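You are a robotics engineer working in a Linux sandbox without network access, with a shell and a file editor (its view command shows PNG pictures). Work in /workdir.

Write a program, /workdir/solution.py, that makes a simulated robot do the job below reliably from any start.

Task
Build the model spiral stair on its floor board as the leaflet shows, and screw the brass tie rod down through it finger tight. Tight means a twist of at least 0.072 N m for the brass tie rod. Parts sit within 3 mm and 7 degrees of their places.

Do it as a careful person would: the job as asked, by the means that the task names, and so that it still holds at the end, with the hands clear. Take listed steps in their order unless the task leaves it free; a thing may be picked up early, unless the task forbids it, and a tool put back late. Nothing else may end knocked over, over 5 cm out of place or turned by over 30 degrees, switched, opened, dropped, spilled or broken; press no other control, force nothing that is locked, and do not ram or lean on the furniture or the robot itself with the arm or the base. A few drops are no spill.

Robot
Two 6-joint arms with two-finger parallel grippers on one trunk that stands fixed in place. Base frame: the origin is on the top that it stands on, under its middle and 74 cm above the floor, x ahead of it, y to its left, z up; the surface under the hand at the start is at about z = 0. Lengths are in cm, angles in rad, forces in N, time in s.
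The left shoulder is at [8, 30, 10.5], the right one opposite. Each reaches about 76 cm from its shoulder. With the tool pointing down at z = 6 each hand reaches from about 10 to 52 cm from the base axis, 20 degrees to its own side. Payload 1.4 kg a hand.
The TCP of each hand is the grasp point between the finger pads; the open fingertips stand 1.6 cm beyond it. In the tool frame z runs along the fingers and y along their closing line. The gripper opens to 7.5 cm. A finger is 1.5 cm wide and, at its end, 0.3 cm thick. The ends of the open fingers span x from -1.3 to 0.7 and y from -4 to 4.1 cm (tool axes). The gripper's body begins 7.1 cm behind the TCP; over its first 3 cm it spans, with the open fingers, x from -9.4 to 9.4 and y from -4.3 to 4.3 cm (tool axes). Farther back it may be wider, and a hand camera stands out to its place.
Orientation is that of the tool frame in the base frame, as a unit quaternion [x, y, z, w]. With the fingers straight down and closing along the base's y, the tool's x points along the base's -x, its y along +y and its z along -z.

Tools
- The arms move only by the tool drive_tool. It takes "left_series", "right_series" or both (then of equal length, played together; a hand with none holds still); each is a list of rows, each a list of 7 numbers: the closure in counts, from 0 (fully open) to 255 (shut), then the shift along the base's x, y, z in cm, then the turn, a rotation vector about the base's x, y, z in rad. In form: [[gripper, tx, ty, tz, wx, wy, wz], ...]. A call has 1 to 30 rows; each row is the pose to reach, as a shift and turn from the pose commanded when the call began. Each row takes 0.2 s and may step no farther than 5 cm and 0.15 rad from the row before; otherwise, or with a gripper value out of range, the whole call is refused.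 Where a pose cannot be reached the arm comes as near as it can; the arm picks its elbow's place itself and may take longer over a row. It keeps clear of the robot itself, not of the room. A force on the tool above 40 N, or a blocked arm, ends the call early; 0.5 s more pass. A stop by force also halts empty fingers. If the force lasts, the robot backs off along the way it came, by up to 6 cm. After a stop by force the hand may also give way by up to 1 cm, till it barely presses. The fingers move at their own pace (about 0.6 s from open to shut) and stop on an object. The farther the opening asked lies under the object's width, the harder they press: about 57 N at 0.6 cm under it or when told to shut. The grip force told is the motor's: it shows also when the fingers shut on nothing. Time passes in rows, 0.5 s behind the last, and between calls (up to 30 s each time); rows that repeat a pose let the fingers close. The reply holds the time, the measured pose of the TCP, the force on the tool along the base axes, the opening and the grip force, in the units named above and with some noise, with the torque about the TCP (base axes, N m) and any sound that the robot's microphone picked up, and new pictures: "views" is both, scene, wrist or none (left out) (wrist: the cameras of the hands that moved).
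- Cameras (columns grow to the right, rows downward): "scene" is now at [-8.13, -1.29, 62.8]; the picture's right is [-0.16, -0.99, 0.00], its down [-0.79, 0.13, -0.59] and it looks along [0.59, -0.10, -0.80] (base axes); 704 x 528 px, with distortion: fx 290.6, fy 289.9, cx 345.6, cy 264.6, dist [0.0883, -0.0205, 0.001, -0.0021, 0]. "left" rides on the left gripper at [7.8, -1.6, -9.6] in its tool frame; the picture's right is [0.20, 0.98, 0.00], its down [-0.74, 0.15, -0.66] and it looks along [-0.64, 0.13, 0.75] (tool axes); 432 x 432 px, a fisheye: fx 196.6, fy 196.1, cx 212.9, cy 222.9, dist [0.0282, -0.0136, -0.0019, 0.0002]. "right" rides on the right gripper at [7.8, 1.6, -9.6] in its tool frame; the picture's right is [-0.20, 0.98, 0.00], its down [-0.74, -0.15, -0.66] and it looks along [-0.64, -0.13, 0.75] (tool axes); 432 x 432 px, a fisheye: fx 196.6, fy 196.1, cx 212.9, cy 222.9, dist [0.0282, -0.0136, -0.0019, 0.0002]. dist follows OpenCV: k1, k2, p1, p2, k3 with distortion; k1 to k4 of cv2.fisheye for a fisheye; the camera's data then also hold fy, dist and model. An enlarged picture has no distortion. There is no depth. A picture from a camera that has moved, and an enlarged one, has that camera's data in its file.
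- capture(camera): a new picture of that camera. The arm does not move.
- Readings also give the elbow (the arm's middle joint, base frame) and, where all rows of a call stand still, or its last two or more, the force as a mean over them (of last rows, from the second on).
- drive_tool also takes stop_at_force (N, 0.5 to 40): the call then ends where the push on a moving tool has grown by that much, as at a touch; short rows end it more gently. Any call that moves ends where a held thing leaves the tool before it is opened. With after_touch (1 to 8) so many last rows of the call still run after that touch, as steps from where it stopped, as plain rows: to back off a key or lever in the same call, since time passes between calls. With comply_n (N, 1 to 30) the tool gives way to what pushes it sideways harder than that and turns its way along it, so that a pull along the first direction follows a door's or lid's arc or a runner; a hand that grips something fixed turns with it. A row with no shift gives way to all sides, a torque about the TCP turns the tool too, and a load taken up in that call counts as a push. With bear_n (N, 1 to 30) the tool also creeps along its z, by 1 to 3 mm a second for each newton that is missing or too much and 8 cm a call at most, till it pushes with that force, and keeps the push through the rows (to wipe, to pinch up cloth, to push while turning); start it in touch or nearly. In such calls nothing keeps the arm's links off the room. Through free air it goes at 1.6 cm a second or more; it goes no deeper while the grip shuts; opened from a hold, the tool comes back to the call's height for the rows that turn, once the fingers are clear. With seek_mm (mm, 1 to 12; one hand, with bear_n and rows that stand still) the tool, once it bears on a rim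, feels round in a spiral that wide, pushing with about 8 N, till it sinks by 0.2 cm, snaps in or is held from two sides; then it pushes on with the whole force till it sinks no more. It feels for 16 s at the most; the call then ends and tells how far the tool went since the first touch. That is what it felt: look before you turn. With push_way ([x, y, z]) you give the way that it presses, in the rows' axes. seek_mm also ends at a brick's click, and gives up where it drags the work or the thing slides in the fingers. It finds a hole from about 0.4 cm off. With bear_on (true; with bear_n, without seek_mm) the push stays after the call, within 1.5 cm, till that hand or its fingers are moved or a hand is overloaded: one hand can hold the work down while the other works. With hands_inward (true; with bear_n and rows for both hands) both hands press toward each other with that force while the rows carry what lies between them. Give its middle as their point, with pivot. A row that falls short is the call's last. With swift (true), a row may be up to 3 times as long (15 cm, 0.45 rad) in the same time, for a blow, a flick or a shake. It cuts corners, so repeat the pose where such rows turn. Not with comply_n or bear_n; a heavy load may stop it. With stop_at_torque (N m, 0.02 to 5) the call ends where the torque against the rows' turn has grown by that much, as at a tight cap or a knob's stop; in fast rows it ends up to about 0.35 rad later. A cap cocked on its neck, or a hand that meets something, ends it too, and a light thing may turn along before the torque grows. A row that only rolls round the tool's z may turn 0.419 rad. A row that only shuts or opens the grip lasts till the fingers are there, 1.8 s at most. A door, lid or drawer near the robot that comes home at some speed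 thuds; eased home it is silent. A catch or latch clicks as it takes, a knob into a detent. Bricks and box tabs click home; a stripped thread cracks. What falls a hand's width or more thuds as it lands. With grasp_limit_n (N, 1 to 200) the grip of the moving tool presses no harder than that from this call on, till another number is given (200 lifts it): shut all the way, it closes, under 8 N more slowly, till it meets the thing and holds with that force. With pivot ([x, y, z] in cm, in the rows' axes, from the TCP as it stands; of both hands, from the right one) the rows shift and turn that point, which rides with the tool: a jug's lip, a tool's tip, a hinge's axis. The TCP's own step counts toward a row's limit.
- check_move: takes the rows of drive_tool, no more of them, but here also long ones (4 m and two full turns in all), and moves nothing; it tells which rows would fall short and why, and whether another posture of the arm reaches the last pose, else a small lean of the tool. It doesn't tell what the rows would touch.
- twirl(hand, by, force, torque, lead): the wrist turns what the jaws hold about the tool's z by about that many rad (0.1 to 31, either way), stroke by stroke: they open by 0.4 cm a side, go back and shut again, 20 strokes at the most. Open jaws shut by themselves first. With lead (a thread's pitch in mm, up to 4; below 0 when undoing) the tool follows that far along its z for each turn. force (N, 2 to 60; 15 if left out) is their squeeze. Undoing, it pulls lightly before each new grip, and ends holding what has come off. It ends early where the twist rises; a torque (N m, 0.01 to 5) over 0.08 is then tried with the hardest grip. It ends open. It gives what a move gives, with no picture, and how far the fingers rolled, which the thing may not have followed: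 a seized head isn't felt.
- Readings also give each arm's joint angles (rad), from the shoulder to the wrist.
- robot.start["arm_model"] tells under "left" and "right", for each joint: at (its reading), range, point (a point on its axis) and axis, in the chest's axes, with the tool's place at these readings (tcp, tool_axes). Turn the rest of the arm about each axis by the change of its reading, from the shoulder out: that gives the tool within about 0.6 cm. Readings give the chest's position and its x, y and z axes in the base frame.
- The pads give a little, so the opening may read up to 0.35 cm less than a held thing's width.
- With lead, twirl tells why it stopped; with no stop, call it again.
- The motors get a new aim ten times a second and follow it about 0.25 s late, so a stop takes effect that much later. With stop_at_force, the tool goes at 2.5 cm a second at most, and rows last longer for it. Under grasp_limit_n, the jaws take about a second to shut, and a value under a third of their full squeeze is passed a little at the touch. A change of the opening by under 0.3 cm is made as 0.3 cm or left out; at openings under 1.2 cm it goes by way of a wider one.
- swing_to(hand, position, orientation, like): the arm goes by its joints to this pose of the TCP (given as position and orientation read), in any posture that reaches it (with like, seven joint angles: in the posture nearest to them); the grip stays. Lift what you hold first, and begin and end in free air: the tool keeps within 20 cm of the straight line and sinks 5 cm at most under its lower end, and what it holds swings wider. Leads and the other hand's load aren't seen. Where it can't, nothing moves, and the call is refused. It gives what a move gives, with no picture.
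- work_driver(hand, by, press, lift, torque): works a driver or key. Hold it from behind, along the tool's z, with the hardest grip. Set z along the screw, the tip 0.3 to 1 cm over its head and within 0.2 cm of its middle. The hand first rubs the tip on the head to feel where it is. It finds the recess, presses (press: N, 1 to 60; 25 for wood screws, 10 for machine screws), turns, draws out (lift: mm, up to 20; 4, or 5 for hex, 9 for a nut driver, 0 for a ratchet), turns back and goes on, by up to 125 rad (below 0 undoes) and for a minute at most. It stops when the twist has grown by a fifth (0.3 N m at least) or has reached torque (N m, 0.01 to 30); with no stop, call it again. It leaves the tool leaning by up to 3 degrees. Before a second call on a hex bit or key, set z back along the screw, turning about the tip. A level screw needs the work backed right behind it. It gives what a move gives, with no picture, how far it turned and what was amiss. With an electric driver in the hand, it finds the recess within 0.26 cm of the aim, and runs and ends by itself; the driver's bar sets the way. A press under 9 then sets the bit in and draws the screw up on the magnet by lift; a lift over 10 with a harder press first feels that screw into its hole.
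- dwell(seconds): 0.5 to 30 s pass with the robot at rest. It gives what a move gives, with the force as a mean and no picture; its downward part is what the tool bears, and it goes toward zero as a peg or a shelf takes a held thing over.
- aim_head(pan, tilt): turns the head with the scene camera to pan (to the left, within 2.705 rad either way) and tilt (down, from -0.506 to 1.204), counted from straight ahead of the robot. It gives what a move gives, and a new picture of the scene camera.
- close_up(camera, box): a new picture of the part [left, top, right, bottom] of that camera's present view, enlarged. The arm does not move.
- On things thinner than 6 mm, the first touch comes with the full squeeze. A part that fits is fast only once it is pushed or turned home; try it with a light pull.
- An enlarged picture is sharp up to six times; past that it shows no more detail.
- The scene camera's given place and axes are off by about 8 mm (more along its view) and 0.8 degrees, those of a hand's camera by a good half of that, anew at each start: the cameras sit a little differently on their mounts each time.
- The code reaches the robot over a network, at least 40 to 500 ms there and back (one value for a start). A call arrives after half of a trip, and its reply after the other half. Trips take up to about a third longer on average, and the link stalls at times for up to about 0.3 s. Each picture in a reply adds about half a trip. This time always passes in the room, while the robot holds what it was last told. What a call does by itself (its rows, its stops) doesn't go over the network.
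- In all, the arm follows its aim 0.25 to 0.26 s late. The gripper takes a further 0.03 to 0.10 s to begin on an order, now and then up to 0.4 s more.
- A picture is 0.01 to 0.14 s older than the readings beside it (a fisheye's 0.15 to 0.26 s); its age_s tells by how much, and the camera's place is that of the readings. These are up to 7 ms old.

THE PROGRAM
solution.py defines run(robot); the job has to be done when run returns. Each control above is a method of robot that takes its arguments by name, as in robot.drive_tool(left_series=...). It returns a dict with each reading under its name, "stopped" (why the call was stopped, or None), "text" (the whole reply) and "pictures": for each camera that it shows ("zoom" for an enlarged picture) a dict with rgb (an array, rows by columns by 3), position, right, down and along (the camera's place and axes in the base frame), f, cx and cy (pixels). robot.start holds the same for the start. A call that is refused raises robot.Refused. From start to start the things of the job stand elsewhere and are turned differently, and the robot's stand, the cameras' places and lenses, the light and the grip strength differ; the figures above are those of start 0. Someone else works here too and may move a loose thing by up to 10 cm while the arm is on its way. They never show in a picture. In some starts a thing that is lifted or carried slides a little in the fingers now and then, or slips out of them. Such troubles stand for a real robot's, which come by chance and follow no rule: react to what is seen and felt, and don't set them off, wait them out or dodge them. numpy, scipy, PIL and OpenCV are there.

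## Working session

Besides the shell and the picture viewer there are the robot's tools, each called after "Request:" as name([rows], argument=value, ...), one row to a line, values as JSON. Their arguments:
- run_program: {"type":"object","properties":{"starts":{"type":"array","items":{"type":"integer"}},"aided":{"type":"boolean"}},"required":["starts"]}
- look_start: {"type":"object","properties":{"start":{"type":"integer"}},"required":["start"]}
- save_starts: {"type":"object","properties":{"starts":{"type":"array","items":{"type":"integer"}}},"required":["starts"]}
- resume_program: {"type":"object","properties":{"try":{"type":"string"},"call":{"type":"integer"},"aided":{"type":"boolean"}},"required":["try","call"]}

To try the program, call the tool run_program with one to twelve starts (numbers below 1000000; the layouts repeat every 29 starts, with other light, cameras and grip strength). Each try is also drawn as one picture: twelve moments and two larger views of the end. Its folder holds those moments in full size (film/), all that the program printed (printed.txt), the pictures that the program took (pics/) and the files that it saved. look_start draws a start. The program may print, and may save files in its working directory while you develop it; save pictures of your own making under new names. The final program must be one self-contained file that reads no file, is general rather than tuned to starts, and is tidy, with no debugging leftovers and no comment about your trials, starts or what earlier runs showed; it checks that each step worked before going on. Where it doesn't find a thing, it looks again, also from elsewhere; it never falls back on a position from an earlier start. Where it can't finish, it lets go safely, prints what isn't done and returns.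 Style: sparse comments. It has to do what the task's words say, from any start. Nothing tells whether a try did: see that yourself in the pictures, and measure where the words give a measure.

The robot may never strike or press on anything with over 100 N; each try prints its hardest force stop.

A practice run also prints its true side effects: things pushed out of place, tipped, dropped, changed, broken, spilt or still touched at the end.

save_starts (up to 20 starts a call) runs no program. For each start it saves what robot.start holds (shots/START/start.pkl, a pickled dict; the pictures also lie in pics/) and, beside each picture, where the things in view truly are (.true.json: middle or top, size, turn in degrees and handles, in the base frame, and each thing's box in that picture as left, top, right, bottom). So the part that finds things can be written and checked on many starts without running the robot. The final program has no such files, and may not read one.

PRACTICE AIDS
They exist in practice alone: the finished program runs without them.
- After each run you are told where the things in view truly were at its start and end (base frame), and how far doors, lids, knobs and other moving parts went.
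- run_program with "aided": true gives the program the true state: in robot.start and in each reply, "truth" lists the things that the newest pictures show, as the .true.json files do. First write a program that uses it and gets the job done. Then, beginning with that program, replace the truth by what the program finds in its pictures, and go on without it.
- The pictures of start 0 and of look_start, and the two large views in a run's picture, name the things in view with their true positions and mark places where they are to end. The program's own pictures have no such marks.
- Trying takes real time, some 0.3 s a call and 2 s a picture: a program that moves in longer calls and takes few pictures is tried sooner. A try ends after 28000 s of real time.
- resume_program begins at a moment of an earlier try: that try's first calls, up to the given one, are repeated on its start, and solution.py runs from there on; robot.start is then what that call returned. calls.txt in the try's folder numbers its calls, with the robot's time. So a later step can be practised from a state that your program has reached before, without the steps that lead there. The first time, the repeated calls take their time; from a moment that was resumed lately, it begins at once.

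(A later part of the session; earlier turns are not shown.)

```bash
cd /workdir; cat src/f_2moves.py src/f_3stack.py
```

```text
# ---------------------------------------------------------------- getting about and looking round

class Mover:
    def __init__(self, robot):
        self.link = Link(robot)
        self.world = World(self.link)
        self.arms = self.world.arms
        self.rng = np.random.default_rng(0)

    def wake(self):
        """Calibrates the hand cameras and takes the arms up and out of the scene camera's way."""
        for arm in self.arms:
            arm.calibrate()
            x, y, z = arm.tool[:3, 3]
            corners = [arm.solve(pose(tool_axes(0, tilt), [x, y, height])) for tilt, height in ((0.2, z + 6), (0.5, 25))]
            arm.follow(arm.path([arm.joints] + corners + [arm.parked], 3.5))
        self.link.call('aim_head', pan=0, tilt=1.0)

    def go(self, arm, goals):
        """Takes a free way to the first of these postures, if the robot would also go on to the others."""
        world, route = self.world, None
        if arm.chain.spare(goals).min() > 0:
            route = world.room(arm, world.things()).route(arm, goals[0], arm.gap, world.load(arm))
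        if route is None:
            arm.barred.append(np.nan_to_num(goals[-1]))
            raise Barred('there is no free way')
        DBG.say('route', arm.side, len(route), arm.links(route)[0][:, :3, 3].round(0).tolist())  #D
        arm.check(np.vstack([route, goals[1:]]))
        arm.travel(route)

    def park(self, arm):
        if np.abs(arm.joints - arm.parked).max() > 0.1:
            self.go(arm, arm.parked[None])

    def move(self, arm, *goals):
        for other in self.arms:
            if other is not arm:
                self.park(other)
        self.go(arm, arm.solve(np.array(goals)))

    def back_off(self, arm, margin=2.0):
        """Draws a hand out from among things, upwards or, if empty, also backwards."""
        room, load = self.world.room(arm, self.world.things()), self.world.load(arm)
        for _ in range(4):
            goals = [raised(arm.tool, 3)] + [arm.tool @ pose(None, -3 * UP)] * (load is None)
            goals = [T for T in goals if arm.chain.spare(arm.solve(T)) > 0.01]
            clear = room.clearance(arm, arm.solve(np.array([arm.tool] + goals)), arm.gap, load)
            if clear[0] > margin or not goals:
                return
            arm.line(goals[clear[1:].argmax()], 1.5)

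    def vantages(self, arm, cells, hiding):
        """Safe poses of the tool, each with how much of the cells its camera would show."""
        n = 900
        out = self.rng.uniform(-1.5, 1.5, n) - np.sign(arm.chain.base[1]) * 0.4
        T = np.tile(np.eye(4), (n, 1, 1))
        T[:, :3, :3] = tool_axes(out + self.rng.uniform(-0.9, 0.9, n), self.rng.uniform(0.05, 0.55, n))
        T[:, :3, 3] = arm.chain.base + np.c_[unit(np.c_[np.cos(out), np.sin(out)]) * self.rng.uniform(18, 48, (n, 1)),
                                             self.rng.uniform(13, 25, n)]
        T = T[(arm.chain.spare(arm.solve(T)) > 0.12) & (cdist(T[:, :3, 3], cells).min(1) < 30)]
        if len(T):
            T = T[self.world.room(arm, self.world.things()).clearance(arm, arm.solve(T), OPEN) >= 4]
        return [(self.world.shown(arm.camera.moved(t), hiding + [(arm.body()[0], t)], cells), t) for t in T]

    def explore(self, kinds):
        """Looks with the hands where the scene camera can't, while parts of these kinds are missing."""
        world = self.world
        for _ in range(6):
            if all(world.missing(kind) <= 0 for kind in kinds):
                return
            weight = world.unseen * (cdist(world.CELLS, np.vstack([t.balls for t in world.things()])[:, :3]).min(1) > 1.5)
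            cells = world.CELLS[self.rng.choice(len(weight), 50, p=weight ** 2 / np.square(weight).sum())]
            shown, T, arm = max(((shown, T, arm) for arm in self.arms
                                 for shown, T in self.vantages(arm, cells, [t.body for t in world.fixed()])),
                                key=lambda v: v[0].sum())
            DBG.say('explore', arm.side, shown.sum(), shown @ cells / shown.sum())  #D
            self.acquaint(arm)
            self.move(arm, T)
            world.glance(arm, shown @ cells[:, :2] / shown.sum(), 20)

    def acquaint(self, arm):
        """Has an arm look at the board once, to bring its camera and the scene camera into agreement."""
        world = self.world
        if not arm.acquainted:
            cells = apply(world.board.T, np.vstack([ring(5.5, FLOOR_Z, 4, np.pi / 4), [[0, 0, PEDESTAL_Z]]]))
            views = self.vantages(arm, cells, [t.body for t in (world.rod, world.stand) if t])
            self.move(arm, max(views, key=lambda v: v[0].sum() - 0.03 * np.linalg.norm(v[1][:3, 3] - cells[-1]))[1])
            self.seek_stair(arm, arm.look(), [arm.body()], 5)

    def seek_stair(self, arm, view, hiding, doubt=2.0):
        """Finds the board near its place; within doubt the arm is corrected, beyond it the board has been moved."""
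        world, tool = self.world, arm.tool
        centre = world.board.T[:2, 3]
        found = detect([BOARD], view.moved(tool), [(s, tool @ T) for s, T in hiding], centre - 14, centre + 14, 2, world.stair_model())
        if not found:
            raise Halted('the board is not to be seen')
        B = inv(tool) @ found[0].T
        B, share, _ = fit(world.stair_model(), B, [view], hiding, 0.4)
        DBG.say('seek stair', between(tool @ B, world.board.T) * U, share)  #D
        DBG.draw('stair', [view], [(world.stair_model(), B)], hiding)  #D
        if found[0].distance(world.board) > doubt or abs(wrap(heading(tool @ B) - heading(world.board.T))) > 0.1:
            world.board.T = upright(tool @ B)
        arm.anchor(B, world.board.T)
        arm.acquainted = True

    def fit_stair(self, arm, views, others, reach):
        """The board's pose in the tool's frame, and the share of the stair's edges that agree with it."""
        stair, B = self.world.stair_model(), inv(arm.tool) @ self.world.board.T
        if reach > 0.3:
            B, share, _ = fit(stair, B, views[:1], others, reach)
            if share < 0.55:
                self.seek_stair(arm, views[0], others)
                B = inv(arm.tool) @ self.world.board.T
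        return fit(stair, B, views, others, 0.25)[:2]

    def survey(self):
        """Finds everything anew, with the arms out of the way."""
        world = self.world
        for arm in self.arms:
            self.park(arm)
        if not (world.find_board() and world.find_stack()):
            self.link.call('aim_head', pan=self.rng.uniform(-0.4, 0.4), tilt=self.rng.uniform(0.85, 1.15))
            raise Halted('the stair is not to be seen as it should stand')
        if world.leaflet is None:
            world.find_leaflet()
        if not world.held or world.held.kind is not ROD:
            world.find_rod()
        world.parts = []
        if len(world.stack) <= TREADS:
            world.find_parts()
        DBG.say('parts', [(p.kind.name[0], *show(p.T)[[0, 1, 3]].round().tolist()) for p in world.parts])  #D
        if not world.held:
            self.explore([TREAD, LANDING])
# ---------------------------------------------------------------- stacking

HOPELESS = 30.0


def approach(level):
    """A part's last poses over its seat, kept off the rail of the tread below."""
    return [pose(None, [0, 1.5, max(3.0, 9.5 - seat(level)[2, 3])]), pose(None, [0, 0.5, 1.9]), np.eye(4)]


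class Stacker(Mover):
    def lifting(self, kind, T, things):
        """The effort of lifting a part from T, for each arm and grasp."""
        stages = [raised(T, h) for h in (0, 3, 8)]
        return np.array([effort(arm, self.world.room(arm, things), stages, GRASPS[kind].poses) for arm in self.arms])

    def seating(self, level):
        world, grasps = self.world, GRASPS[kind_at(level)]
        stages = [world.board.T @ seat(level) @ T for T in approach(level)[::-1]]
        costs = []
        for arm in self.arms:
            room = world.room(arm, world.fixed(level))
            local = apply(inv(stages[0]), room.balls[:, :3])
            room.balls = room.balls[(local[:, 2] + room.balls[:, 3] > 0) & (np.linalg.norm(local, axis=1) > 2)]
            costs.append(grasps.cost + effort(arm, room, stages, grasps.poses))
        return np.array(costs)

    def choose(self):
        """The next move as arm, part, grasp and the place on the table to take it to (None: to its seat)."""
        world = self.world
        level, parts = len(world.stack), world.parts
        levels = range(level, TREADS + 1)
        seats = {k: self.seating(k) for k in levels}
        now = [self.lifting(p.kind, p.T, world.things(p)) + 3 * p.failures for p in parts]
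        later = [{k: self.lifting(p.kind, p.T, world.fixed(k)) for k in (3, 6, 9) if k > level} for p in parts]
        cost = np.full((len(parts), len(levels)), 1e4)
        for (i, p), k in itertools.product(enumerate(parts), levels):
            if p.kind is kind_at(k):
                lift = now[i] if k == level else later[i][3 * math.ceil(k / 3)]
                cost[i, k - level] = min((lift + seats[k]).min(), HOPELESS * (1 + np.isinf(lift).all() * (1 + (k == level))))
        cost[:, 0] -= 200
        order = {level + k: i for i, k in zip(*linear_sum_assignment(cost))}
        DBG.say('plan', [(int(k), int(i), round(float(cost[i, k - level] + 200 * (k == level)), 1)) for k, i in sorted(order.items())])  #D
        for k, i in order.items():
            if cost[i, k - level] == 2 * HOPELESS and np.isfinite(now[i]).any():
                move = self.restage(parts[i], now[i], seats[k])
                if move:
                    return move
        i = order.get(level)
        if i is None or parts[i].kind is not kind_at(level):
            raise Halted(f'no {kind_at(level).name} is to be seen')
        total = now[i] + seats[level]
        if total.min() < HOPELESS:
            a, g = np.unravel_index(total.argmin(), total.shape)
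            return self.arms[a], parts[i], GRASPS[parts[i].kind].poses[g], None
        move = self.restage(parts[i], now[i], seats[level])
        if move is None:
            raise Halted(f'the {parts[i].kind.name} is out of reach')
        return move

    def restage(self, part, lift, seating):
        """A move to a bare place on the table from which the part can be seated."""
        world, kind = self.world, part.kind
        for arm in self.arms:
            self.park(arm)
        view = world.scene()
        bare = (np.ptp(view.rgb, axis=2) < 28) & (view.rgb.mean(2) > 110)
        others = [t for t in world.parts if t is not part] + world.fixed(TREADS)
        taken = np.vstack([t.balls for t in others])[:, :2]
        foot = kind.balls[kind.balls[:, 2] < 1, :3]
        foot = np.vstack([ring(2.5, 0, 8), 1.3 * foot, foot])
        best, spots = (np.inf, None), 0
        for x, y, turn in self.rng.uniform([10, -42, -np.pi], [world.back - 4, 42, np.pi], (3000, 3)):
            T = pose(rz(turn), [x, y, 0])
            points = apply(T, foot)
            own = cdist(points[:, :2], part.balls[:, :2]).min(1) < 1.5
            if cdist(points[:, :2], taken).min() < 2 or not (own | (view.sample(view.project(points), bare * 1.0) > 0.9)).all():
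                continue
            there = self.lifting(kind, T, others)
            first = lift + there + GRASPS[kind].cost
            cost = 0.5 * first.min() + min((there + seating).min(), 2 * HOPELESS + 0.2 * np.linalg.norm(T[:2, 3] - [26, 0]))
            if cost < best[0]:
                a, g = np.unravel_index(first.argmin(), first.shape)
                best = cost, (self.arms[a], part, GRASPS[kind].poses[g], T)
            spots += 1
            if spots > 150 and best[0] < HOPELESS or spots > 500:
                break
        DBG.say('restage', kind.name, show(part.T), best[0], best[1] and show(best[1][3]), spots)  #D
        return best[1]

    def pick(self, arm, part, grasp):
        """Lifts a part, unless it is no longer as it was planned for."""
        world, kind, planned = self.world, part.kind, part.T
        self.acquaint(arm)
        self.move(arm, raised(part.T, 8) @ grasp, part.T @ grasp)
        if part not in world.glance(arm, part.T[:2, 3], target=part):
            world.parts.remove(part)
            raise Halted(f'a {kind.name} is gone')
        if part.kind is not kind or np.linalg.norm(between(planned, part.T) * [1, 1, 1, 8, 8, 8]) > 2:
            return
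        if np.isinf(effort(arm, world.room(arm, world.things(part)), [raised(part.T, h) for h in (0, 3, 8)], grasp[None])[0]):
            return
        arm.check(arm.solve(raised(part.T, -0.2)[None] @ grasp))
        arm.line(raised(part.T, 2.5) @ grasp)
        L = inv(arm.tool) @ part.T
        views = [arm.look(), arm.look(apply(L, HUB_BOX), 1.6)]
        others = [arm.body()] + [(t.kind.solids, inv(arm.tool) @ t.T) for t in world.things(part) if t.distance(part) < 22]
        L, share = self.track(kind, L, views, others, 0.6)
        DBG.say('near', between(arm.tool @ L, part.T) * U, share)  #D
        DBG.draw('near', views, [(kind.solids, L)], others)  #D
        if share < 0.6 or np.linalg.norm(between(arm.tool @ L, part.T)[:3]) > 1.2:
            part.failures += 1
            arm.line(raised(arm.tool, 5.5))
            return
        arm.anchor(L, part.T)
        arm.line(part.T @ grasp)
        arm.settle(part.T @ grasp, near=(0.1, 0.1, 0.08), angle=0.03, rounds=3)
        L = inv(arm.tool) @ part.T
        arm.grip(0)
        DBG.say('gripped', arm.gap, arm.read('gripper_force'), between(grasp, inv(L)) * U)  #D
        if not 1.5 < arm.gap < 2.4:
            part.failures += 1
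            raise Halted('the grasp missed')
        world.parts.remove(part)
        L[1, 3] = 0
        world.held = Hold(arm, part, L)
        arm.line(raised(arm.tool, 8))
        self.in_hand()

    def track(self, kind, L, views, others, reach):
        """Fits a part near a pose in the tool's frame; if that fits badly, from poses slid along the fingers, too."""
        best = L, 0.0
        for attempt in range(14):
            T = L
            if attempt:
                turn = rot([0, self.rng.normal() * 0.012 * attempt, 0])
                T = pose(turn, self.rng.normal(size=3) * [1, 0.2, 1] * 0.035 * attempt) @ L
            if attempt or reach > 0.3:
                T = fit(kind.solids, T, views[:1], others, max(reach, 0.6))[0]
            T, share, _ = fit(kind.solids, T, views, others, 0.2)
            if share > best[1] + 0.06:
                best = T, share
            if best[1] > 0.78 - 0.015 * attempt:
                break
        return best

    def in_hand(self):
        hold = self.world.held
        arm, kind, L = hold.arm, hold.kind, hold.L
        views = [arm.look(), arm.look(apply(L, HUB_BOX), 1.4)]
        T, share = self.track(kind, L, views, [arm.body()], 0.4)
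        DBG.say('in hand', between(L, T) * U, share, arm.gap)  #D
        DBG.draw('held', views, [(kind.solids, T)], [arm.body()])  #D
        DBG.keep('held', views, L=T, gap=arm.gap)  #D
        if share < 0.55 or arm.gap < 1.2:
            raise Halted(f'the {kind.name} is not in the fingers as it should be')
        hold.L = T
        return T

    def local_seat(self, B, views, others):
        """The next seat, from the topmost part rather than from the board as a whole."""
        world, level = self.world, len(self.world.stack)
        if level == 0:
            foot = fit(BOARD.solids[-4:], B, views, others + [(BOARD.solids[:-4], B)], 0.15, sigma=[0.05] * 3 + [1e-4] * 3)[0]
            return foot @ seat(0)
        below = [(BOARD.solids, B)] + [(TREAD.solids, B @ T) for T in world.stack[:-1]]
        top = inv(B) @ fit(TREAD.solids, B @ world.stack[-1], views, others + below, 0.15, sigma=(0.1, 0.1, 0.1, 0.003, 0.003, 0.05))[0]
        twist = wrap(heading(top) - heading(seat(level - 1)))
        world.stack[-1] = seat(level - 1) @ pose(rz(twist))
        DBG.say('   top', show(inv(seat(level - 1)) @ top) * [10, 10, 10, 1, 1, 1])  #D
        return B @ pose(None, top[:3, 3] - seat(level - 1)[:3, 3]) @ seat(level) @ pose(rz(twist - np.clip(twist, -0.02, 0.02)))

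    def sight(self, arm, kind, L, reach=0.25):
        """The held part and its seat, both in the tool's frame."""
        world, level = self.world, len(self.world.stack)
        stair = world.stair_model()
        B = inv(arm.tool) @ world.board.T
        below = apply(B @ seat(level), block([-1.2, 1.2], [-1.2, 1.2], [-1.3, 0]))
        views = [arm.look(), arm.look(np.vstack([apply(L, HUB_BOX), below]))]
        L, held = self.track(kind, L, views, [arm.body(), (stair, B)], 0.25)
        others = [arm.body(), (kind.solids, L)]
        B, share = self.fit_stair(arm, views, others, reach)
        S = self.local_seat(B, views, others)
        DBG.say('sight: part in seat', show(inv(S) @ L) * [10, 10, 10, 1, 1, 1], held, share, 'innov', between(arm.tool @ B, world.board.T) * U, 'F', arm.read('contact_force'))  #D
        DBG.draw('sight', views, [(kind.solids, L), (stair, B)], [arm.body()])  #D
        DBG.keep('sight', views, L=L, B=B, gap=arm.gap, stack=list(world.stack))  #D
        if min(held, share) < 0.5:
            raise Halted(f'the {kind.name} or its seat is not to be seen')
        arm.anchor(B, world.board.T)
        if world.held:
            world.held.L = L
        return L, S

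    def poise(self, L, target, aside):
        """Brings the held part to where lowering it leads onto the spigot, or that far aside of it."""
        arm, kind = self.world.held.arm, self.world.held.kind
        for _ in range(5):
            poised = nudge(raised(target, SPIGOT - 0.05), np.r_[aside, 0, 0, 0] - 0.35 * arm.dip(L)[1])
            if np.linalg.norm(between(arm.tool @ L, poised)[:3]) > 0.6:
                arm.line(raised(poised, 0.1) @ inv(L), 1.2)
            arm.settle(poised, L, (0.05, 0.05, 0.13))
            L, S = self.sight(arm, kind, L)
            target = arm.tool @ S
            miss = between(target, arm.tool @ L)
            miss += arm.dip(L)[1] * (miss[2] - SPIGOT + 0.05) - np.r_[aside, 0, 0, 0]
            if np.linalg.norm(miss[:2]) < 0.08 and np.abs(miss[3:]).max() < 0.035:
                break
        return L, target, np.linalg.norm(miss[:2]) < 0.2 and np.abs(miss[3:]).max() < 0.06

    def descend(self, L, target):
        """Lowers the held part while it goes down and stays on its line."""
        arm = self.world.held.arm
        miss = between(target, arm.tool @ L)
        for _ in range(4):
            arm.lower(L, min(miss[2], 0.6))
            before, miss = miss, between(target, arm.tool @ L)
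            if miss[2] < 0.1 or before[2] - miss[2] < 0.04 or np.linalg.norm(miss[:2]) > 0.3:
                return

    def mate(self, L, target):
        """Works the held part down onto the spigot."""
        arm, kind = self.world.held.arm, self.world.held.kind
        # The camera judges depth less well than width, so further tries go along its line of sight.
        along = unit(arm.tool[:3, :3] @ (L[:3, 3] - arm.camera.eye) * [1, 1, 0])
        for shift in (0, -0.07, 0.07, 0, -0.14, 0.14):
            L, target, ready = self.poise(L, target, shift * along)
            if not ready:
                continue
            self.descend(L, target)
            L, S = self.sight(arm, kind, L)
            target, height = arm.tool @ S, (inv(S) @ L)[2, 3]
            if height < 0.22:
                return L
            arm.lower(L, height - SPIGOT - 0.3)
        raise Halted(f'the {kind.name} will not go onto its seat')

    def release(self, arm, kind, L):
        """Lets go of a part on its seat; gives its pose and the seat's, and whether it sits."""
        arm.grip(OPEN)
        self.world.held = None
        for _ in range(2):
            L, S = self.sight(arm, kind, L)
            miss = between(np.eye(4), inv(S) @ L)
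            if np.linalg.norm(miss[:3]) < 0.25 and np.abs(miss[3:5]).max() < 0.05 and abs(miss[5]) < 0.1:
                return L, S, True
            self.link.call('dwell', seconds=1.5)
        return L, S, False

    def place(self):
        world, level, hold = self.world, len(self.world.stack), self.world.held
        arm, kind, L = hold.arm, hold.kind, hold.L
        over, beside, _ = approach(level)
        self.move(arm, world.board.T @ seat(level) @ over @ inv(L))
        planned = world.board.T
        L, S = self.sight(arm, kind, L, 1.0)
        if world.board.T is not planned:
            raise Halted('the board has been moved')
        target = arm.tool @ S
        arm.line(target @ beside @ inv(L), 1.2)
        for _ in range(3):
            L, S, sits = self.release(arm, kind, self.mate(L, target))
            if sits:
                break
            target = arm.tool @ S
            arm.grip(0)
            if not 1.5 < arm.gap < 2.4:
                raise Halted(f'the {kind.name} does not sit')
            world.held = hold
            arm.lower(L, -SPIGOT - 0.2)
            L, S = self.sight(arm, kind, L)
        else:
            raise Halted(f'the {kind.name} does not sit')
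        twist = wrap(heading(inv(seat(level)) @ inv(world.board.T) @ arm.tool @ L))
        world.stack.append(seat(level) @ pose(rz(twist)))
        DBG.say('SEATED', level, np.degrees(twist))  #D
        self.back_off(arm, 1.0)

    def set_down(self, T):
        world = self.world
        arm, part = world.held.arm, world.held.thing
        self.move(arm, raised(T, 8) @ inv(world.held.L), T @ inv(world.held.L))
        L = self.in_hand()
        arm.line(raised(T, 1.0) @ inv(L))
        arm.line(raised(T, -0.2) @ inv(L), 0.4)
        arm.grip(OPEN)
        world.held = None
        part.T = T
        world.parts.append(part)
        arm.line(raised(arm.tool, 8))
        if part not in world.glance(arm, T[:2, 3], target=part):
            raise Halted(f'the {part.kind.name} does not stand where it was put')

    def step(self):
        arm, part, grasp, spot = self.choose()
        DBG.say('CHOSE', arm.side, part.kind.name, show(part.T), 'grasp yaw', np.degrees(math.atan2(-grasp[1, 0], -grasp[0, 0])), 'tilt', math.acos(-grasp[2, 2]), spot is not None and show(spot))  #D
        self.pick(arm, part, grasp)
        if self.world.held and spot is not None:
            self.set_down(spot)
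```

```bash
cd /workdir; cat src/f_4rod.py src/f_5screw.py src/f_6job.py
```

```text
# ---------------------------------------------------------------- the tie rod

YAWS = np.radians(np.arange(-180, 180, 10))
KNOB_BOX = block([-1.2, 1.2], [-1.2, 1.2], [ROD_SHAFT - 1.2, ROD_SHAFT + 2.4])
MOUTH_BOX = block([-1, 1], [-1, 1], [TOP, TOP + 1.5])
OVER = TOP + 1.6
LET_GO = ROD_REST + 0.9  # any lower, the fingertips would touch the loose column


def knob_grasp(yaw, tilt):
    """The tool's pose in the rod's frame with the knob between the finger pads."""
    R = tool_axes(yaw, tilt)
    return pose(R, (ROD_SHAFT + 0.8) * UP - R @ [-0.25, 0, 0.8])


class Threader(Stacker):
    def round_column(self, arm):
        """The room, but for the rod and the column that it goes into."""
        world = self.world
        room = world.room(arm, world.things(world.rod))
        room.balls = room.balls[np.linalg.norm(room.balls[:, :2] - world.board.T[:2, 3], axis=1) > 1.5]
        return room

    def threading(self, arm, grasps):
        """The effort of lowering the rod through the column with the best of these grasps, and its first and last yaw."""
        world, room = self.world, self.round_column(arm)
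        axis = world.board.T[:3, 3]
        cost = np.array([effort(arm, room, [pose(None, axis + h * UP)], grasps) for h in np.linspace(OVER, LET_GO - 0.4, 9)])
        sightline = axis - world.whole.eye
        in_the_way = np.clip(0.9 - np.abs(wrap(YAWS - math.atan2(sightline[1], sightline[0]))), 0, 1)
        plans = []
        for i, j in itertools.product(np.flatnonzero(np.isfinite(cost[0])), np.flatnonzero(np.isfinite(cost[-1]))):
            way = cost[np.arange(9), np.round(np.interp(np.arange(9), [1, 6], [i, j])).astype(int)]
            plans.append((way.max() + way.mean() + 15 * in_the_way[i] + 0.1 * abs(i - j), tuple(YAWS[[i, j]])))
        return min(plans, default=(np.inf, None))

    def plan_rod(self):
        """The arm and the grasp with which to take the rod."""
        world, plans = self.world, []
        foot = pose(None, world.rod.T[:3, 3])
        for arm, tilt in itertools.product(self.arms, (0.9, 1.0, 1.1, 1.2)):
            grasps = np.array([knob_grasp(yaw, tilt) for yaw in YAWS])
            room = world.room(arm, world.things(world.rod))
            take = np.maximum(effort(arm, room, [raised(foot, h) for h in (0, 3, 7)], grasps),
                              effort(arm, room, [foot], grasps @ pose(None, -5 * UP)))
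            plans.append((take.min() + self.threading(arm, grasps)[0] + 10 * tilt, arm, grasps[take.argmin()]))
        cost, arm, grasp = min(plans, key=lambda p: p[0])
        DBG.say('rod plan', cost, arm.side, 'tilt', math.acos(-grasp[2, 2]), 'yaw', np.degrees(math.atan2(grasp[1, 2], grasp[0, 2])))  #D
        if np.isinf(cost):
            raise Halted('the tie rod is out of reach')
        return arm, grasp

    def rod_views(self, arm, L):
        return [arm.look(), arm.look(apply(L, KNOB_BOX))]

    def take_rod(self):
        """Draws the rod out of its stand, unless that has been moved."""
        world = self.world
        if world.rod is None:
            raise Halted('the tie rod is not to be seen')
        arm, grasp = self.plan_rod()
        self.acquaint(arm)
        self.move(arm, pose(None, world.rod.T[:3, 3]) @ grasp @ pose(None, -5 * UP))
        view, tool, centre = arm.look(), arm.tool, world.stand.T[:2, 3]
        found = detect([RACK], view.moved(tool), [(arm.body()[0], tool)], centre - 12, centre + 12, 3)
        if not found:
            raise Halted('the tie rod is gone')
        rack = inv(tool) @ found[0].T
        rack = fit(RACK.solids, rack, [view], [arm.body()], 0.5)[0]
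        moved = found[0].distance(world.stand) > 2.5
        world.stand.T = upright(tool @ rack) if moved else pose(rz(heading(tool @ rack)), world.stand.T[:3, 3])
        world.rod.T = pose(None, world.stand.T[:3, 3] + ROD_FOOT * UP)
        DBG.say('rack', between(tool @ rack, world.stand.T) * U, found[0].quality)  #D
        DBG.draw('rack', [view], [(RACK.solids, rack)], [arm.body()])  #D
        arm.anchor(rack, world.stand.T)
        if moved:
            return
        L = inv(arm.tool) @ world.rod.T
        others = [arm.body(), (STAND.solids, rack)]
        views = self.rod_views(arm, L)
        L, share, _ = fit_rod(L, views, others, 0.6)
        DBG.say('rod', between(arm.tool @ L, world.rod.T) * U, share)  #D
        DBG.draw('rod', views, [(ROD.solids, L)], others)  #D
        rod = arm.tool @ L
        rod[:3, :3] = onto(UP, rod[:3, 2])
        arm.line(rod @ grasp, 1.2)
        arm.settle(rod @ grasp, near=(0.07, 0.07, 0.08), angle=0.02)
        L = inv(arm.tool) @ rod
        arm.grip(0, 20)
        DBG.say('gripped rod', arm.gap, arm.read('gripper_force'))  #D
        if not 1.1 < arm.gap < 1.9:
            raise Halted('the grasp missed the knob')
        world.held, world.rod = Hold(arm, world.rod, L), None
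        arm.line(raised(arm.tool, 7), 0.8)

    def rod_in_hand(self):
        """The held rod's pose in the tool's frame, with its heading that of the hand."""
        hold = self.world.held
        arm = hold.arm
        views = self.rod_views(arm, hold.L) + [arm.look(apply(hold.L, block([-1, 1], [-1, 1], [-1, 1.5])))]
        L, share, _ = fit_rod(hold.L, views, [arm.body()], 0.6)
        DBG.say('rod held', between(hold.L, L) * U, share, arm.gap)  #D
        DBG.draw('rodheld', views, [(ROD.solids, L)], [arm.body()])  #D
        DBG.keep('rodheld', views, L=L, gap=arm.gap)  #D
        if share < 0.55 or arm.gap < 1.1:
            raise Halted('the tie rod is not in the fingers as it should be')
        hold.L = L @ pose(rz(math.atan2(L[2, 1], L[2, 0])))
        return hold.L

    def mouth(self, B, views, others, reach=0.15):
        """The top of the loose column, with the board's axes, near the board's pose B."""
        stair, n = self.world.stair_model(), len(LANDING.solids)
        rest = stair[:-n] + stair[2 - n:], B
        top = fit(LANDING.solids[:2], B @ self.world.stack[-1], views, others + [rest], reach, sigma=[reach / 3] * 3 + [1e-4] * 3)[0]
        return pose(B[:3, :3], apply(top, RISE * UP))

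    def sight_rod(self, arm, L, reach=0.5, correct=True):
        """The held rod and the column's mouth, both in the tool's frame."""
        world = self.world
        stair, B = world.stair_model(), inv(arm.tool) @ world.board.T
        views = self.rod_views(arm, L)
        B = fit(stair, B, views[:1], [arm.body(), (ROD.solids, L)], reach)[0]
        views.append(arm.look(apply(B, MOUTH_BOX), 1.0))
        L, held, _ = fit_rod(L, views, [arm.body(), (stair, B)], 0.3)
        others = [arm.body(), (ROD.solids, L)]
        B, share, _ = fit(stair, B, views, others, 0.25)
        M = self.mouth(B, views, others)
        DBG.say('sight rod', show(inv(M) @ L), 'mouth', (inv(B) @ M)[:3, 3], 'knob', apply(L, [0, 0, ROD_SHAFT + 0.55]), held, share, 'innov', between(arm.tool @ M, raised(world.board.T, TOP)) * U, 'F', arm.read('contact_force'))  #D
        DBG.draw('sightrod', views, [(ROD.solids, L), (stair, B)], [arm.body()])  #D
        DBG.keep('sightrod', views, L=L, B=B, M=M, gap=arm.gap)  #D
        if min(held, share) < 0.5 or arm.gap < 1.1:
            raise Halted('the tie rod or the column is not to be seen')
        if correct:
            arm.anchor(B, world.board.T)
        return L, M

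    def second_sight(self, arm, L, M, top):
        """The held rod, turned about its knob to where both cameras agree that the tip is; None if they don't."""
        rod, seen = inv(M) @ L, self.world.watch(top)
        if seen is None:
            return None
        view, top = seen
        B, hiding = top @ inv(self.world.stack[-1]), self.world.arm_bodies()[:-1]
        N = self.mouth(B, [view], hiding + [(ROD.solids, raised(B, TOP) @ rod)])
        tip, eye = rod[:3, 3], apply(inv(N), view.eye)
        others, fits = hiding + [(self.world.stair_model(), B)], []
        for aside in np.outer([0, -0.3, 0.3, -0.6, 0.6], unit(np.cross(UP, eye))):
            fits.append(fit_rod(N @ pose(None, aside) @ rod, [view], others, 0.5, sigma=(1, 1, 1, 0.02, 0.02, 0.02)))
            if fits[-1][1] > 0.85:
                break
        far, share, _ = max(fits, key=lambda f: f[2])
        other = (inv(N) @ far)[:3, 3]
        ray, across = unit(other - eye), unit(np.cross(UP, apply(inv(M), arm.camera.eye)))
        hidden = np.isfinite(cast(hiding, view.eye, unit(N[:3, 3] - view.eye)[None])[0][0])
        DBG.say('   second sight', other, share, hidden, len(fits))  #D
        DBG.draw('far', [view], [(ROD.solids, far)], hiding)  #D
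        DBG.keep('far', [view], T=far, N=N, guess=N @ rod)  #D
        if share < 0.6 or hidden or np.linalg.norm(np.cross(ray, other - tip)) > 1.0:
            return None
        hand = np.outer(across, across) / 0.05 ** 2 + np.diag(1 / np.square([0.5, 0.5, 0.12]))
        scene = (np.eye(3) - np.outer(ray, ray)) / 0.04 ** 2
        tip = np.linalg.solve(hand + scene, hand @ tip + scene @ other)
        return M @ pose(onto(rod[:3, 2], apply(rod, ROD_SHAFT * UP) - tip) @ rod[:3, :3], tip)

    def enter(self, yaw, top):
        """Pecks at the column's mouth till the tip is in it."""
        hold = self.world.held
        arm = hold.arm
        for attempt in range(8):
            aside = self.rng.normal(size=3) * [1, 1, 0] * 0.04 * max(attempt - 1, 0)
            for _ in range(7):
                near, M = self.sight_rod(arm, hold.L)
                both = self.second_sight(arm, near, M, top)
                hold.L = L = near if both is None else both
                mouth, drift = (arm.tool @ M)[:3, 3] + aside, arm.dip(L)[1][:3]
                tip = (arm.tool @ L)[:3, 3] - mouth
                miss = np.linalg.norm(tip + tip[2] * drift)
                DBG.say('   tip', tip, 'miss', miss)  #D
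                if miss < 0.1 and tip[2] < 0.7:
                    break
                if tip[2] < 0.15:
                    arm.lower(L, tip[2] - 0.5)
                goal = pose(rz(yaw), mouth - (0.4 if miss < 0.4 else 0.9) * drift)
                arm.settle(goal, L, (0.05, 0.05, 0.13), (0.03, 0.03, 0.2), 4)
            else:
                continue
            for _ in range(3):
                left = (arm.tool @ L)[2, 3] - mouth[2] + 0.6
                if left > 0.15:
                    arm.lower(L, min(left, 0.5))
            now, M = self.sight_rod(arm, L, correct=False)
            depth = -(inv(M) @ now)[2, 3]
            if depth > 0.3:
                return
            arm.lower(L, -0.5 - max(depth, 0))
        raise Halted('the tie rod will not go into the column')

    def thread(self, yaws, rest):
        """Lowers the rod through the loose column, steering so that its top stays where it stood."""
        world, top, steer, stalls = self.world, rest, np.zeros(6), 0
        hold, arm = world.held, world.held.arm
        mouth, to_mouth = raised(pose(None, world.board.T[:3, 3]), TOP), pose(None, RISE * UP)
        aim = (arm.tool @ hold.L)[2, 3]
        for _ in range(25):
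            L, along = hold.L, pose(None, (TOP - aim) * UP)
            goal = nudge(mouth, steer) @ pose(rz(np.interp(aim, [ROD_REST + 4.2, TOP - 0.6], yaws[::-1])))
            arm.line(goal @ inv(L @ along), 0.6)
            arm.settle(goal, L @ along, (0.13, 0.13, 0.5), (0.02, 0.02, 0.2), 3)
            views = self.rod_views(arm, L)
            now, share, _ = fit_rod(L, views, [arm.body(), (world.stair_model(), inv(arm.tool) @ world.board.T)], 0.3)
            slip = apply(inv(L) @ now, ROD_SHAFT * UP) - ROD_SHAFT * UP
            if share > 0.5 and abs(slip[2]) > 0.15:
                hold.L = L @ pose(None, slip[2] * UP)
            height = (arm.tool @ hold.L)[2, 3]
            seen, lean = world.watch(top, 0.8), np.zeros(6)
            if seen:
                top = seen[1]
                lean = between(rest @ to_mouth, top @ to_mouth) * [1, 1, 0, 1, 1, 0]
            DBG.say('thread', aim, height, 'lean', lean * U, 'steer', steer * U, 'slip', slip, share, 'F', arm.read('contact_force'))  #D
            steer -= lean * ([0.7] * 3 + [0.5 * (height < TOP - 3)] * 3)
            stalls += height > aim + 0.8
            if stalls > 3 or arm.gap < 1.1:
                break
            if np.linalg.norm(lean[:2]) < 0.35:
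                if height < LET_GO + 0.4:
                    return
                aim = max(LET_GO, min(aim, height) - (1.5 if height > TOP - 2 else 2.5))
        raise Halted('the tie rod sticks in the column')

    def insert_rod(self):
        world = self.world
        arm, L = world.held.arm, self.rod_in_hand()
        cost, yaws = self.threading(arm, np.array([pose(rz(yaw)) @ inv(L) for yaw in YAWS]))
        DBG.say('threading', cost, yaws and np.degrees(yaws))  #D
        if np.isinf(cost):
            raise Halted('the column is out of reach')
        top = world.board.T @ world.stack[-1]
        self.move(arm, pose(rz(yaws[0]), world.board.T[:3, 3] + (OVER + 0.5) * UP) @ inv(L))
        world.held.L = self.sight_rod(arm, self.rod_in_hand(), 1.5)[0]
        seen = world.watch(top, 0.8)
        if seen is None:
            raise Halted('the column is not where it was')
        save_state(self, 'over')  #D
        self.enter(yaws[0], seen[1])
        try:
            self.thread(yaws, seen[1])
        finally:
            arm.grip(OPEN)
            world.held, world.rod = None, Thing(ROD, pose(None, world.board.T[:3, 3] + ROD_REST * UP))
            self.link.call('dwell', seconds=1.5)
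        arm.line(arm.tool @ pose(None, -4 * UP), 0.8)
# ---------------------------------------------------------------- screwing the rod down

PITCH, TIGHT = 0.07, 0.13


def turning_grasp(yaw, tilt):
    """As knob_grasp, but with the fingertips above the knob's underside, clear of the column."""
    R = tool_axes(yaw, tilt)
    return pose(R, polar(-0.2, yaw, ROD_SHAFT + 0.37) - R @ [0.4, 0, 1.6])


class Crank:
    """One hand's way round the knob."""

    def __init__(self, arm, world, tilt):
        self.arm, self.world, self.tilt = arm, world, tilt

    @property
    def yaw(self):
        return heading(self.arm.tool @ inv(turning_grasp(0, self.tilt)))

    def grasp(self, yaw):
        return self.world.rod.T @ turning_grasp(yaw, self.tilt)

    def swing(self, goal, press=0.0, stride=0.12, **options):
        yaws = np.linspace(self.yaw, goal, 2 + int(abs(goal - self.yaw) / stride))[1:]
        qs = self.arm.solve(np.array([raised(self.grasp(yaw), -press) for yaw in yaws]))
        if not self.arm.chain.spare(qs).min() > -0.02:
            raise Halted('the knob is out of reach')
        self.arm.follow(qs, **options)

    def stroke(self, goal, press):
        """Turns the gripped knob; tells whether the twist ended that."""
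        try:
            self.swing(goal, press, 0.09, stop_at_torque=TIGHT)
        except Halted as stop:
            if 'torque' in str(stop):
                return True
            if 'left the tool' not in str(stop):
                raise
        return False


class Screwer(Threader):
    def plan_turn(self):
        """Arm, tilt and the widest run of yaws, clockwise, through which the hand can turn the knob."""
        plans = []
        stages = [pose(None, self.world.board.T[:3, 3] + (TOP - ROD_SHAFT + h) * UP) for h in (0, 1.0)]
        for arm, tilt in itertools.product(self.arms, (0.3, 0.4, 0.45, 0.5, 0.6, 0.7)):
            cost = effort(arm, self.round_column(arm), stages, np.array([turning_grasp(yaw, tilt) for yaw in YAWS]))
            for i, j in itertools.combinations(range(len(YAWS)), 2):
                if j - i > 2:
                    plans.append((cost[i:j + 1].max() + 6 * tilt - min(j - i, 10), arm, tilt, YAWS[[j, i]]))
        cost, *plan = min(plans, key=lambda p: p[0])
        DBG.say('turn plan', cost, plan[0].side, plan[1], np.degrees(plan[2]))  #D
        if np.isinf(cost):
            raise Halted('the knob is out of reach')
        return plan

    def sight_knob(self, arm, reach=0.5):
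        """Corrects the arm by the knob; gives the gap between the knob and the column."""
        world, planned = self.world, self.world.board.T
        stair, rod = world.stair_model(), inv(world.board.T) @ world.rod.T
        views = [arm.look()]
        B = self.fit_stair(arm, views, [arm.body(), (ROD.solids, inv(arm.tool) @ world.rod.T)], reach)[0]
        if world.board.T is not planned:
            raise Halted('the board has been moved')
        views.append(arm.look(apply(B @ rod, KNOB_BOX), 1.3))
        B, share, _ = fit(stair, B, views, [arm.body(), (ROD.solids, B @ rod)], 0.25)
        B = self.mouth(B, views, [arm.body(), (ROD.solids, B @ rod)], 0.3) @ pose(None, -TOP * UP)
        local, others = [v.moved(inv(B)) for v in views], [(arm.body()[0], inv(B)), (stair, np.eye(4))]
        rod, own, _ = fit_rod(rod, local, others, reach * 0.6, sigma=(0.02, 0.02, 1, 1e-4, 1e-4, 1e-4))
        knob = apply(rod, ROD_SHAFT * UP)
        DBG.say('sight knob', knob - TOP * UP, 'in hand', apply(B @ rod, [0, 0, ROD_SHAFT + 0.55]), share, own, 'innov', between(arm.tool @ raised(B, 0) @ pose(None, TOP * UP), raised(world.board.T, TOP)) * U)  #D
        DBG.draw('knob', views, [(ROD.solids, B @ rod), (stair, B)], [arm.body()])  #D
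        DBG.keep('knob', views, L=B @ rod, B=B, gap=arm.gap)  #D
        if share < 0.45 or own < 0.4:
            raise Halted('the knob is not to be seen')
        arm.anchor(B @ pose(None, knob * [1, 1, 0]), world.board.T)
        return knob[2] - TOP

    def screw(self):
        """Turns the knob in strokes till it lies on the column and twice running stops the hand by its twist."""
        world = self.world
        arm, tilt, (first, last) = self.plan_turn()
        crank, middle = Crank(arm, world, tilt), (first + last) / 2

        def believe(gap):
            world.rod.T = pose(None, world.board.T[:3, 3] + (TOP - ROD_SHAFT + max(gap, 0)) * UP)
            return gap

        self.acquaint(arm)
        self.move(arm, crank.grasp(middle) @ pose(None, -4 * UP))
        believe(self.sight_knob(arm, 1.5))
        arm.line(crank.grasp(middle), 1.2)
        self.sight_knob(arm)
        for yaw in np.linspace(last, first, 4):
            crank.swing(yaw)
            start = gap = self.sight_knob(arm)
        believe(gap)
        save_state(self, 'crank')  #D
        stops, turned, look = 0, 0.0, False
        while turned < 16 * 2 * np.pi:
            if turned:
                crank.swing(first)
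            if look or gap < 0.2 or self.rng.random() < 0.3:
                gap = believe(0.5 * gap + 0.5 * self.sight_knob(arm))
            arm.settle(crank.grasp(first), near=(0.15, 0.15, 0.11), angle=0.035, rounds=3)
            arm.grip(0, 20 if gap > 0.2 else 40)
            press = min(0.1 + 0.01 * turned, 0.3) if gap > start - 0.12 and gap > 0.3 else 0
            stopped = 1.25 < arm.gap < 1.65 and crank.stroke(last, press)
            angle = first - crank.yaw
            DBG.say('STROKE', round(np.degrees(angle)), 'gap', gap, 'grip', arm.gap, arm.read('gripper_force'), 'stopped', stopped, 'M', arm.read('wrist_torque'), DBG.true('brass tie rod'), DBG.true('stair landing')[-1:], DBG.true('stair floor board'))  #D
            arm.grip(2.5, 20)
            stops = stops + 1 if stopped and (angle < 0.7 or not stops) else 0
            if stops >= 2 and gap < 0.17:
                arm.line(arm.tool @ pose(None, -4 * UP), 1.2)
                return
            if stops > 4:
                raise Halted('the tie rod binds before it is down')
            gap = believe(gap - PITCH * angle / (2 * np.pi))
            turned, look = turned + max(angle, 1.0), angle < first - last - 0.2
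        raise Halted('the tie rod does not come tight')
# ---------------------------------------------------------------- the whole job

class Builder(Screwer):
    SETBACKS = 12

    def __init__(self, robot):
        super().__init__(robot)
        self.troubles = (Halted, robot.Refused)
        self.tight = False

    def advance(self):
        world, hold = self.world, self.world.held
        if hold is None:
            if len(world.stack) <= TREADS:
                self.step()
            elif not world.threaded:
                self.take_rod()
            else:
                self.screw()
                self.tight = True
        elif hold.kind is ROD:
            self.insert_rod()
        elif hold.kind is kind_at(len(world.stack)) and hold.failures < 2:
            if hold.failures:
                self.in_hand()
            self.place()
        else:
            self.set_down(hold.thing.T)

    def recover(self):
        """Opens empty fingers and draws both hands clear."""
        world = self.world
        if world.held:
            world.held.failures += 1
            if world.held.arm.gap < 1.1:
                world.held = None
        for arm in self.arms:
            if world.load(arm) is None and abs(arm.gap - OPEN) > 0.3:
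                arm.grip(OPEN)
            self.back_off(arm)

    def work(self):
        for setback in range(self.SETBACKS):
            try:
                if setback:
                    self.recover()
                else:
                    self.wake()
                self.survey()
                for _ in range(60):
                    try:
                        self.advance()
                    except Barred:
                        DBG.say('BARRED', DBG.where())  #D
                        if self.world.held:
                            self.world.held.failures += 1
                    DBG.check(self)  #D
                    if self.tight:
                        return None
                trouble = 'it goes on for too long'
            except self.troubles as error:
                trouble = str(error)
                DBG.say('SETBACK', trouble, DBG.where())  #D
                DBG.setback(self, trouble)  #D
        return trouble

    def withdraw(self):
        for action in [self.recover] + [functools.partial(self.park, arm) for arm in self.arms]:
            with contextlib.suppress(*self.troubles):
                action()


def run(robot):
    builder = Builder(robot)
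    trouble = builder.work()
    builder.withdraw()
    if trouble:
        world = builder.world
        print(f'Not done ({trouble}): {len(world.stack)} of {TREADS + 1} parts are stacked, and the tie rod is',
              'not tight.' if world.threaded else 'not in the column.')
```

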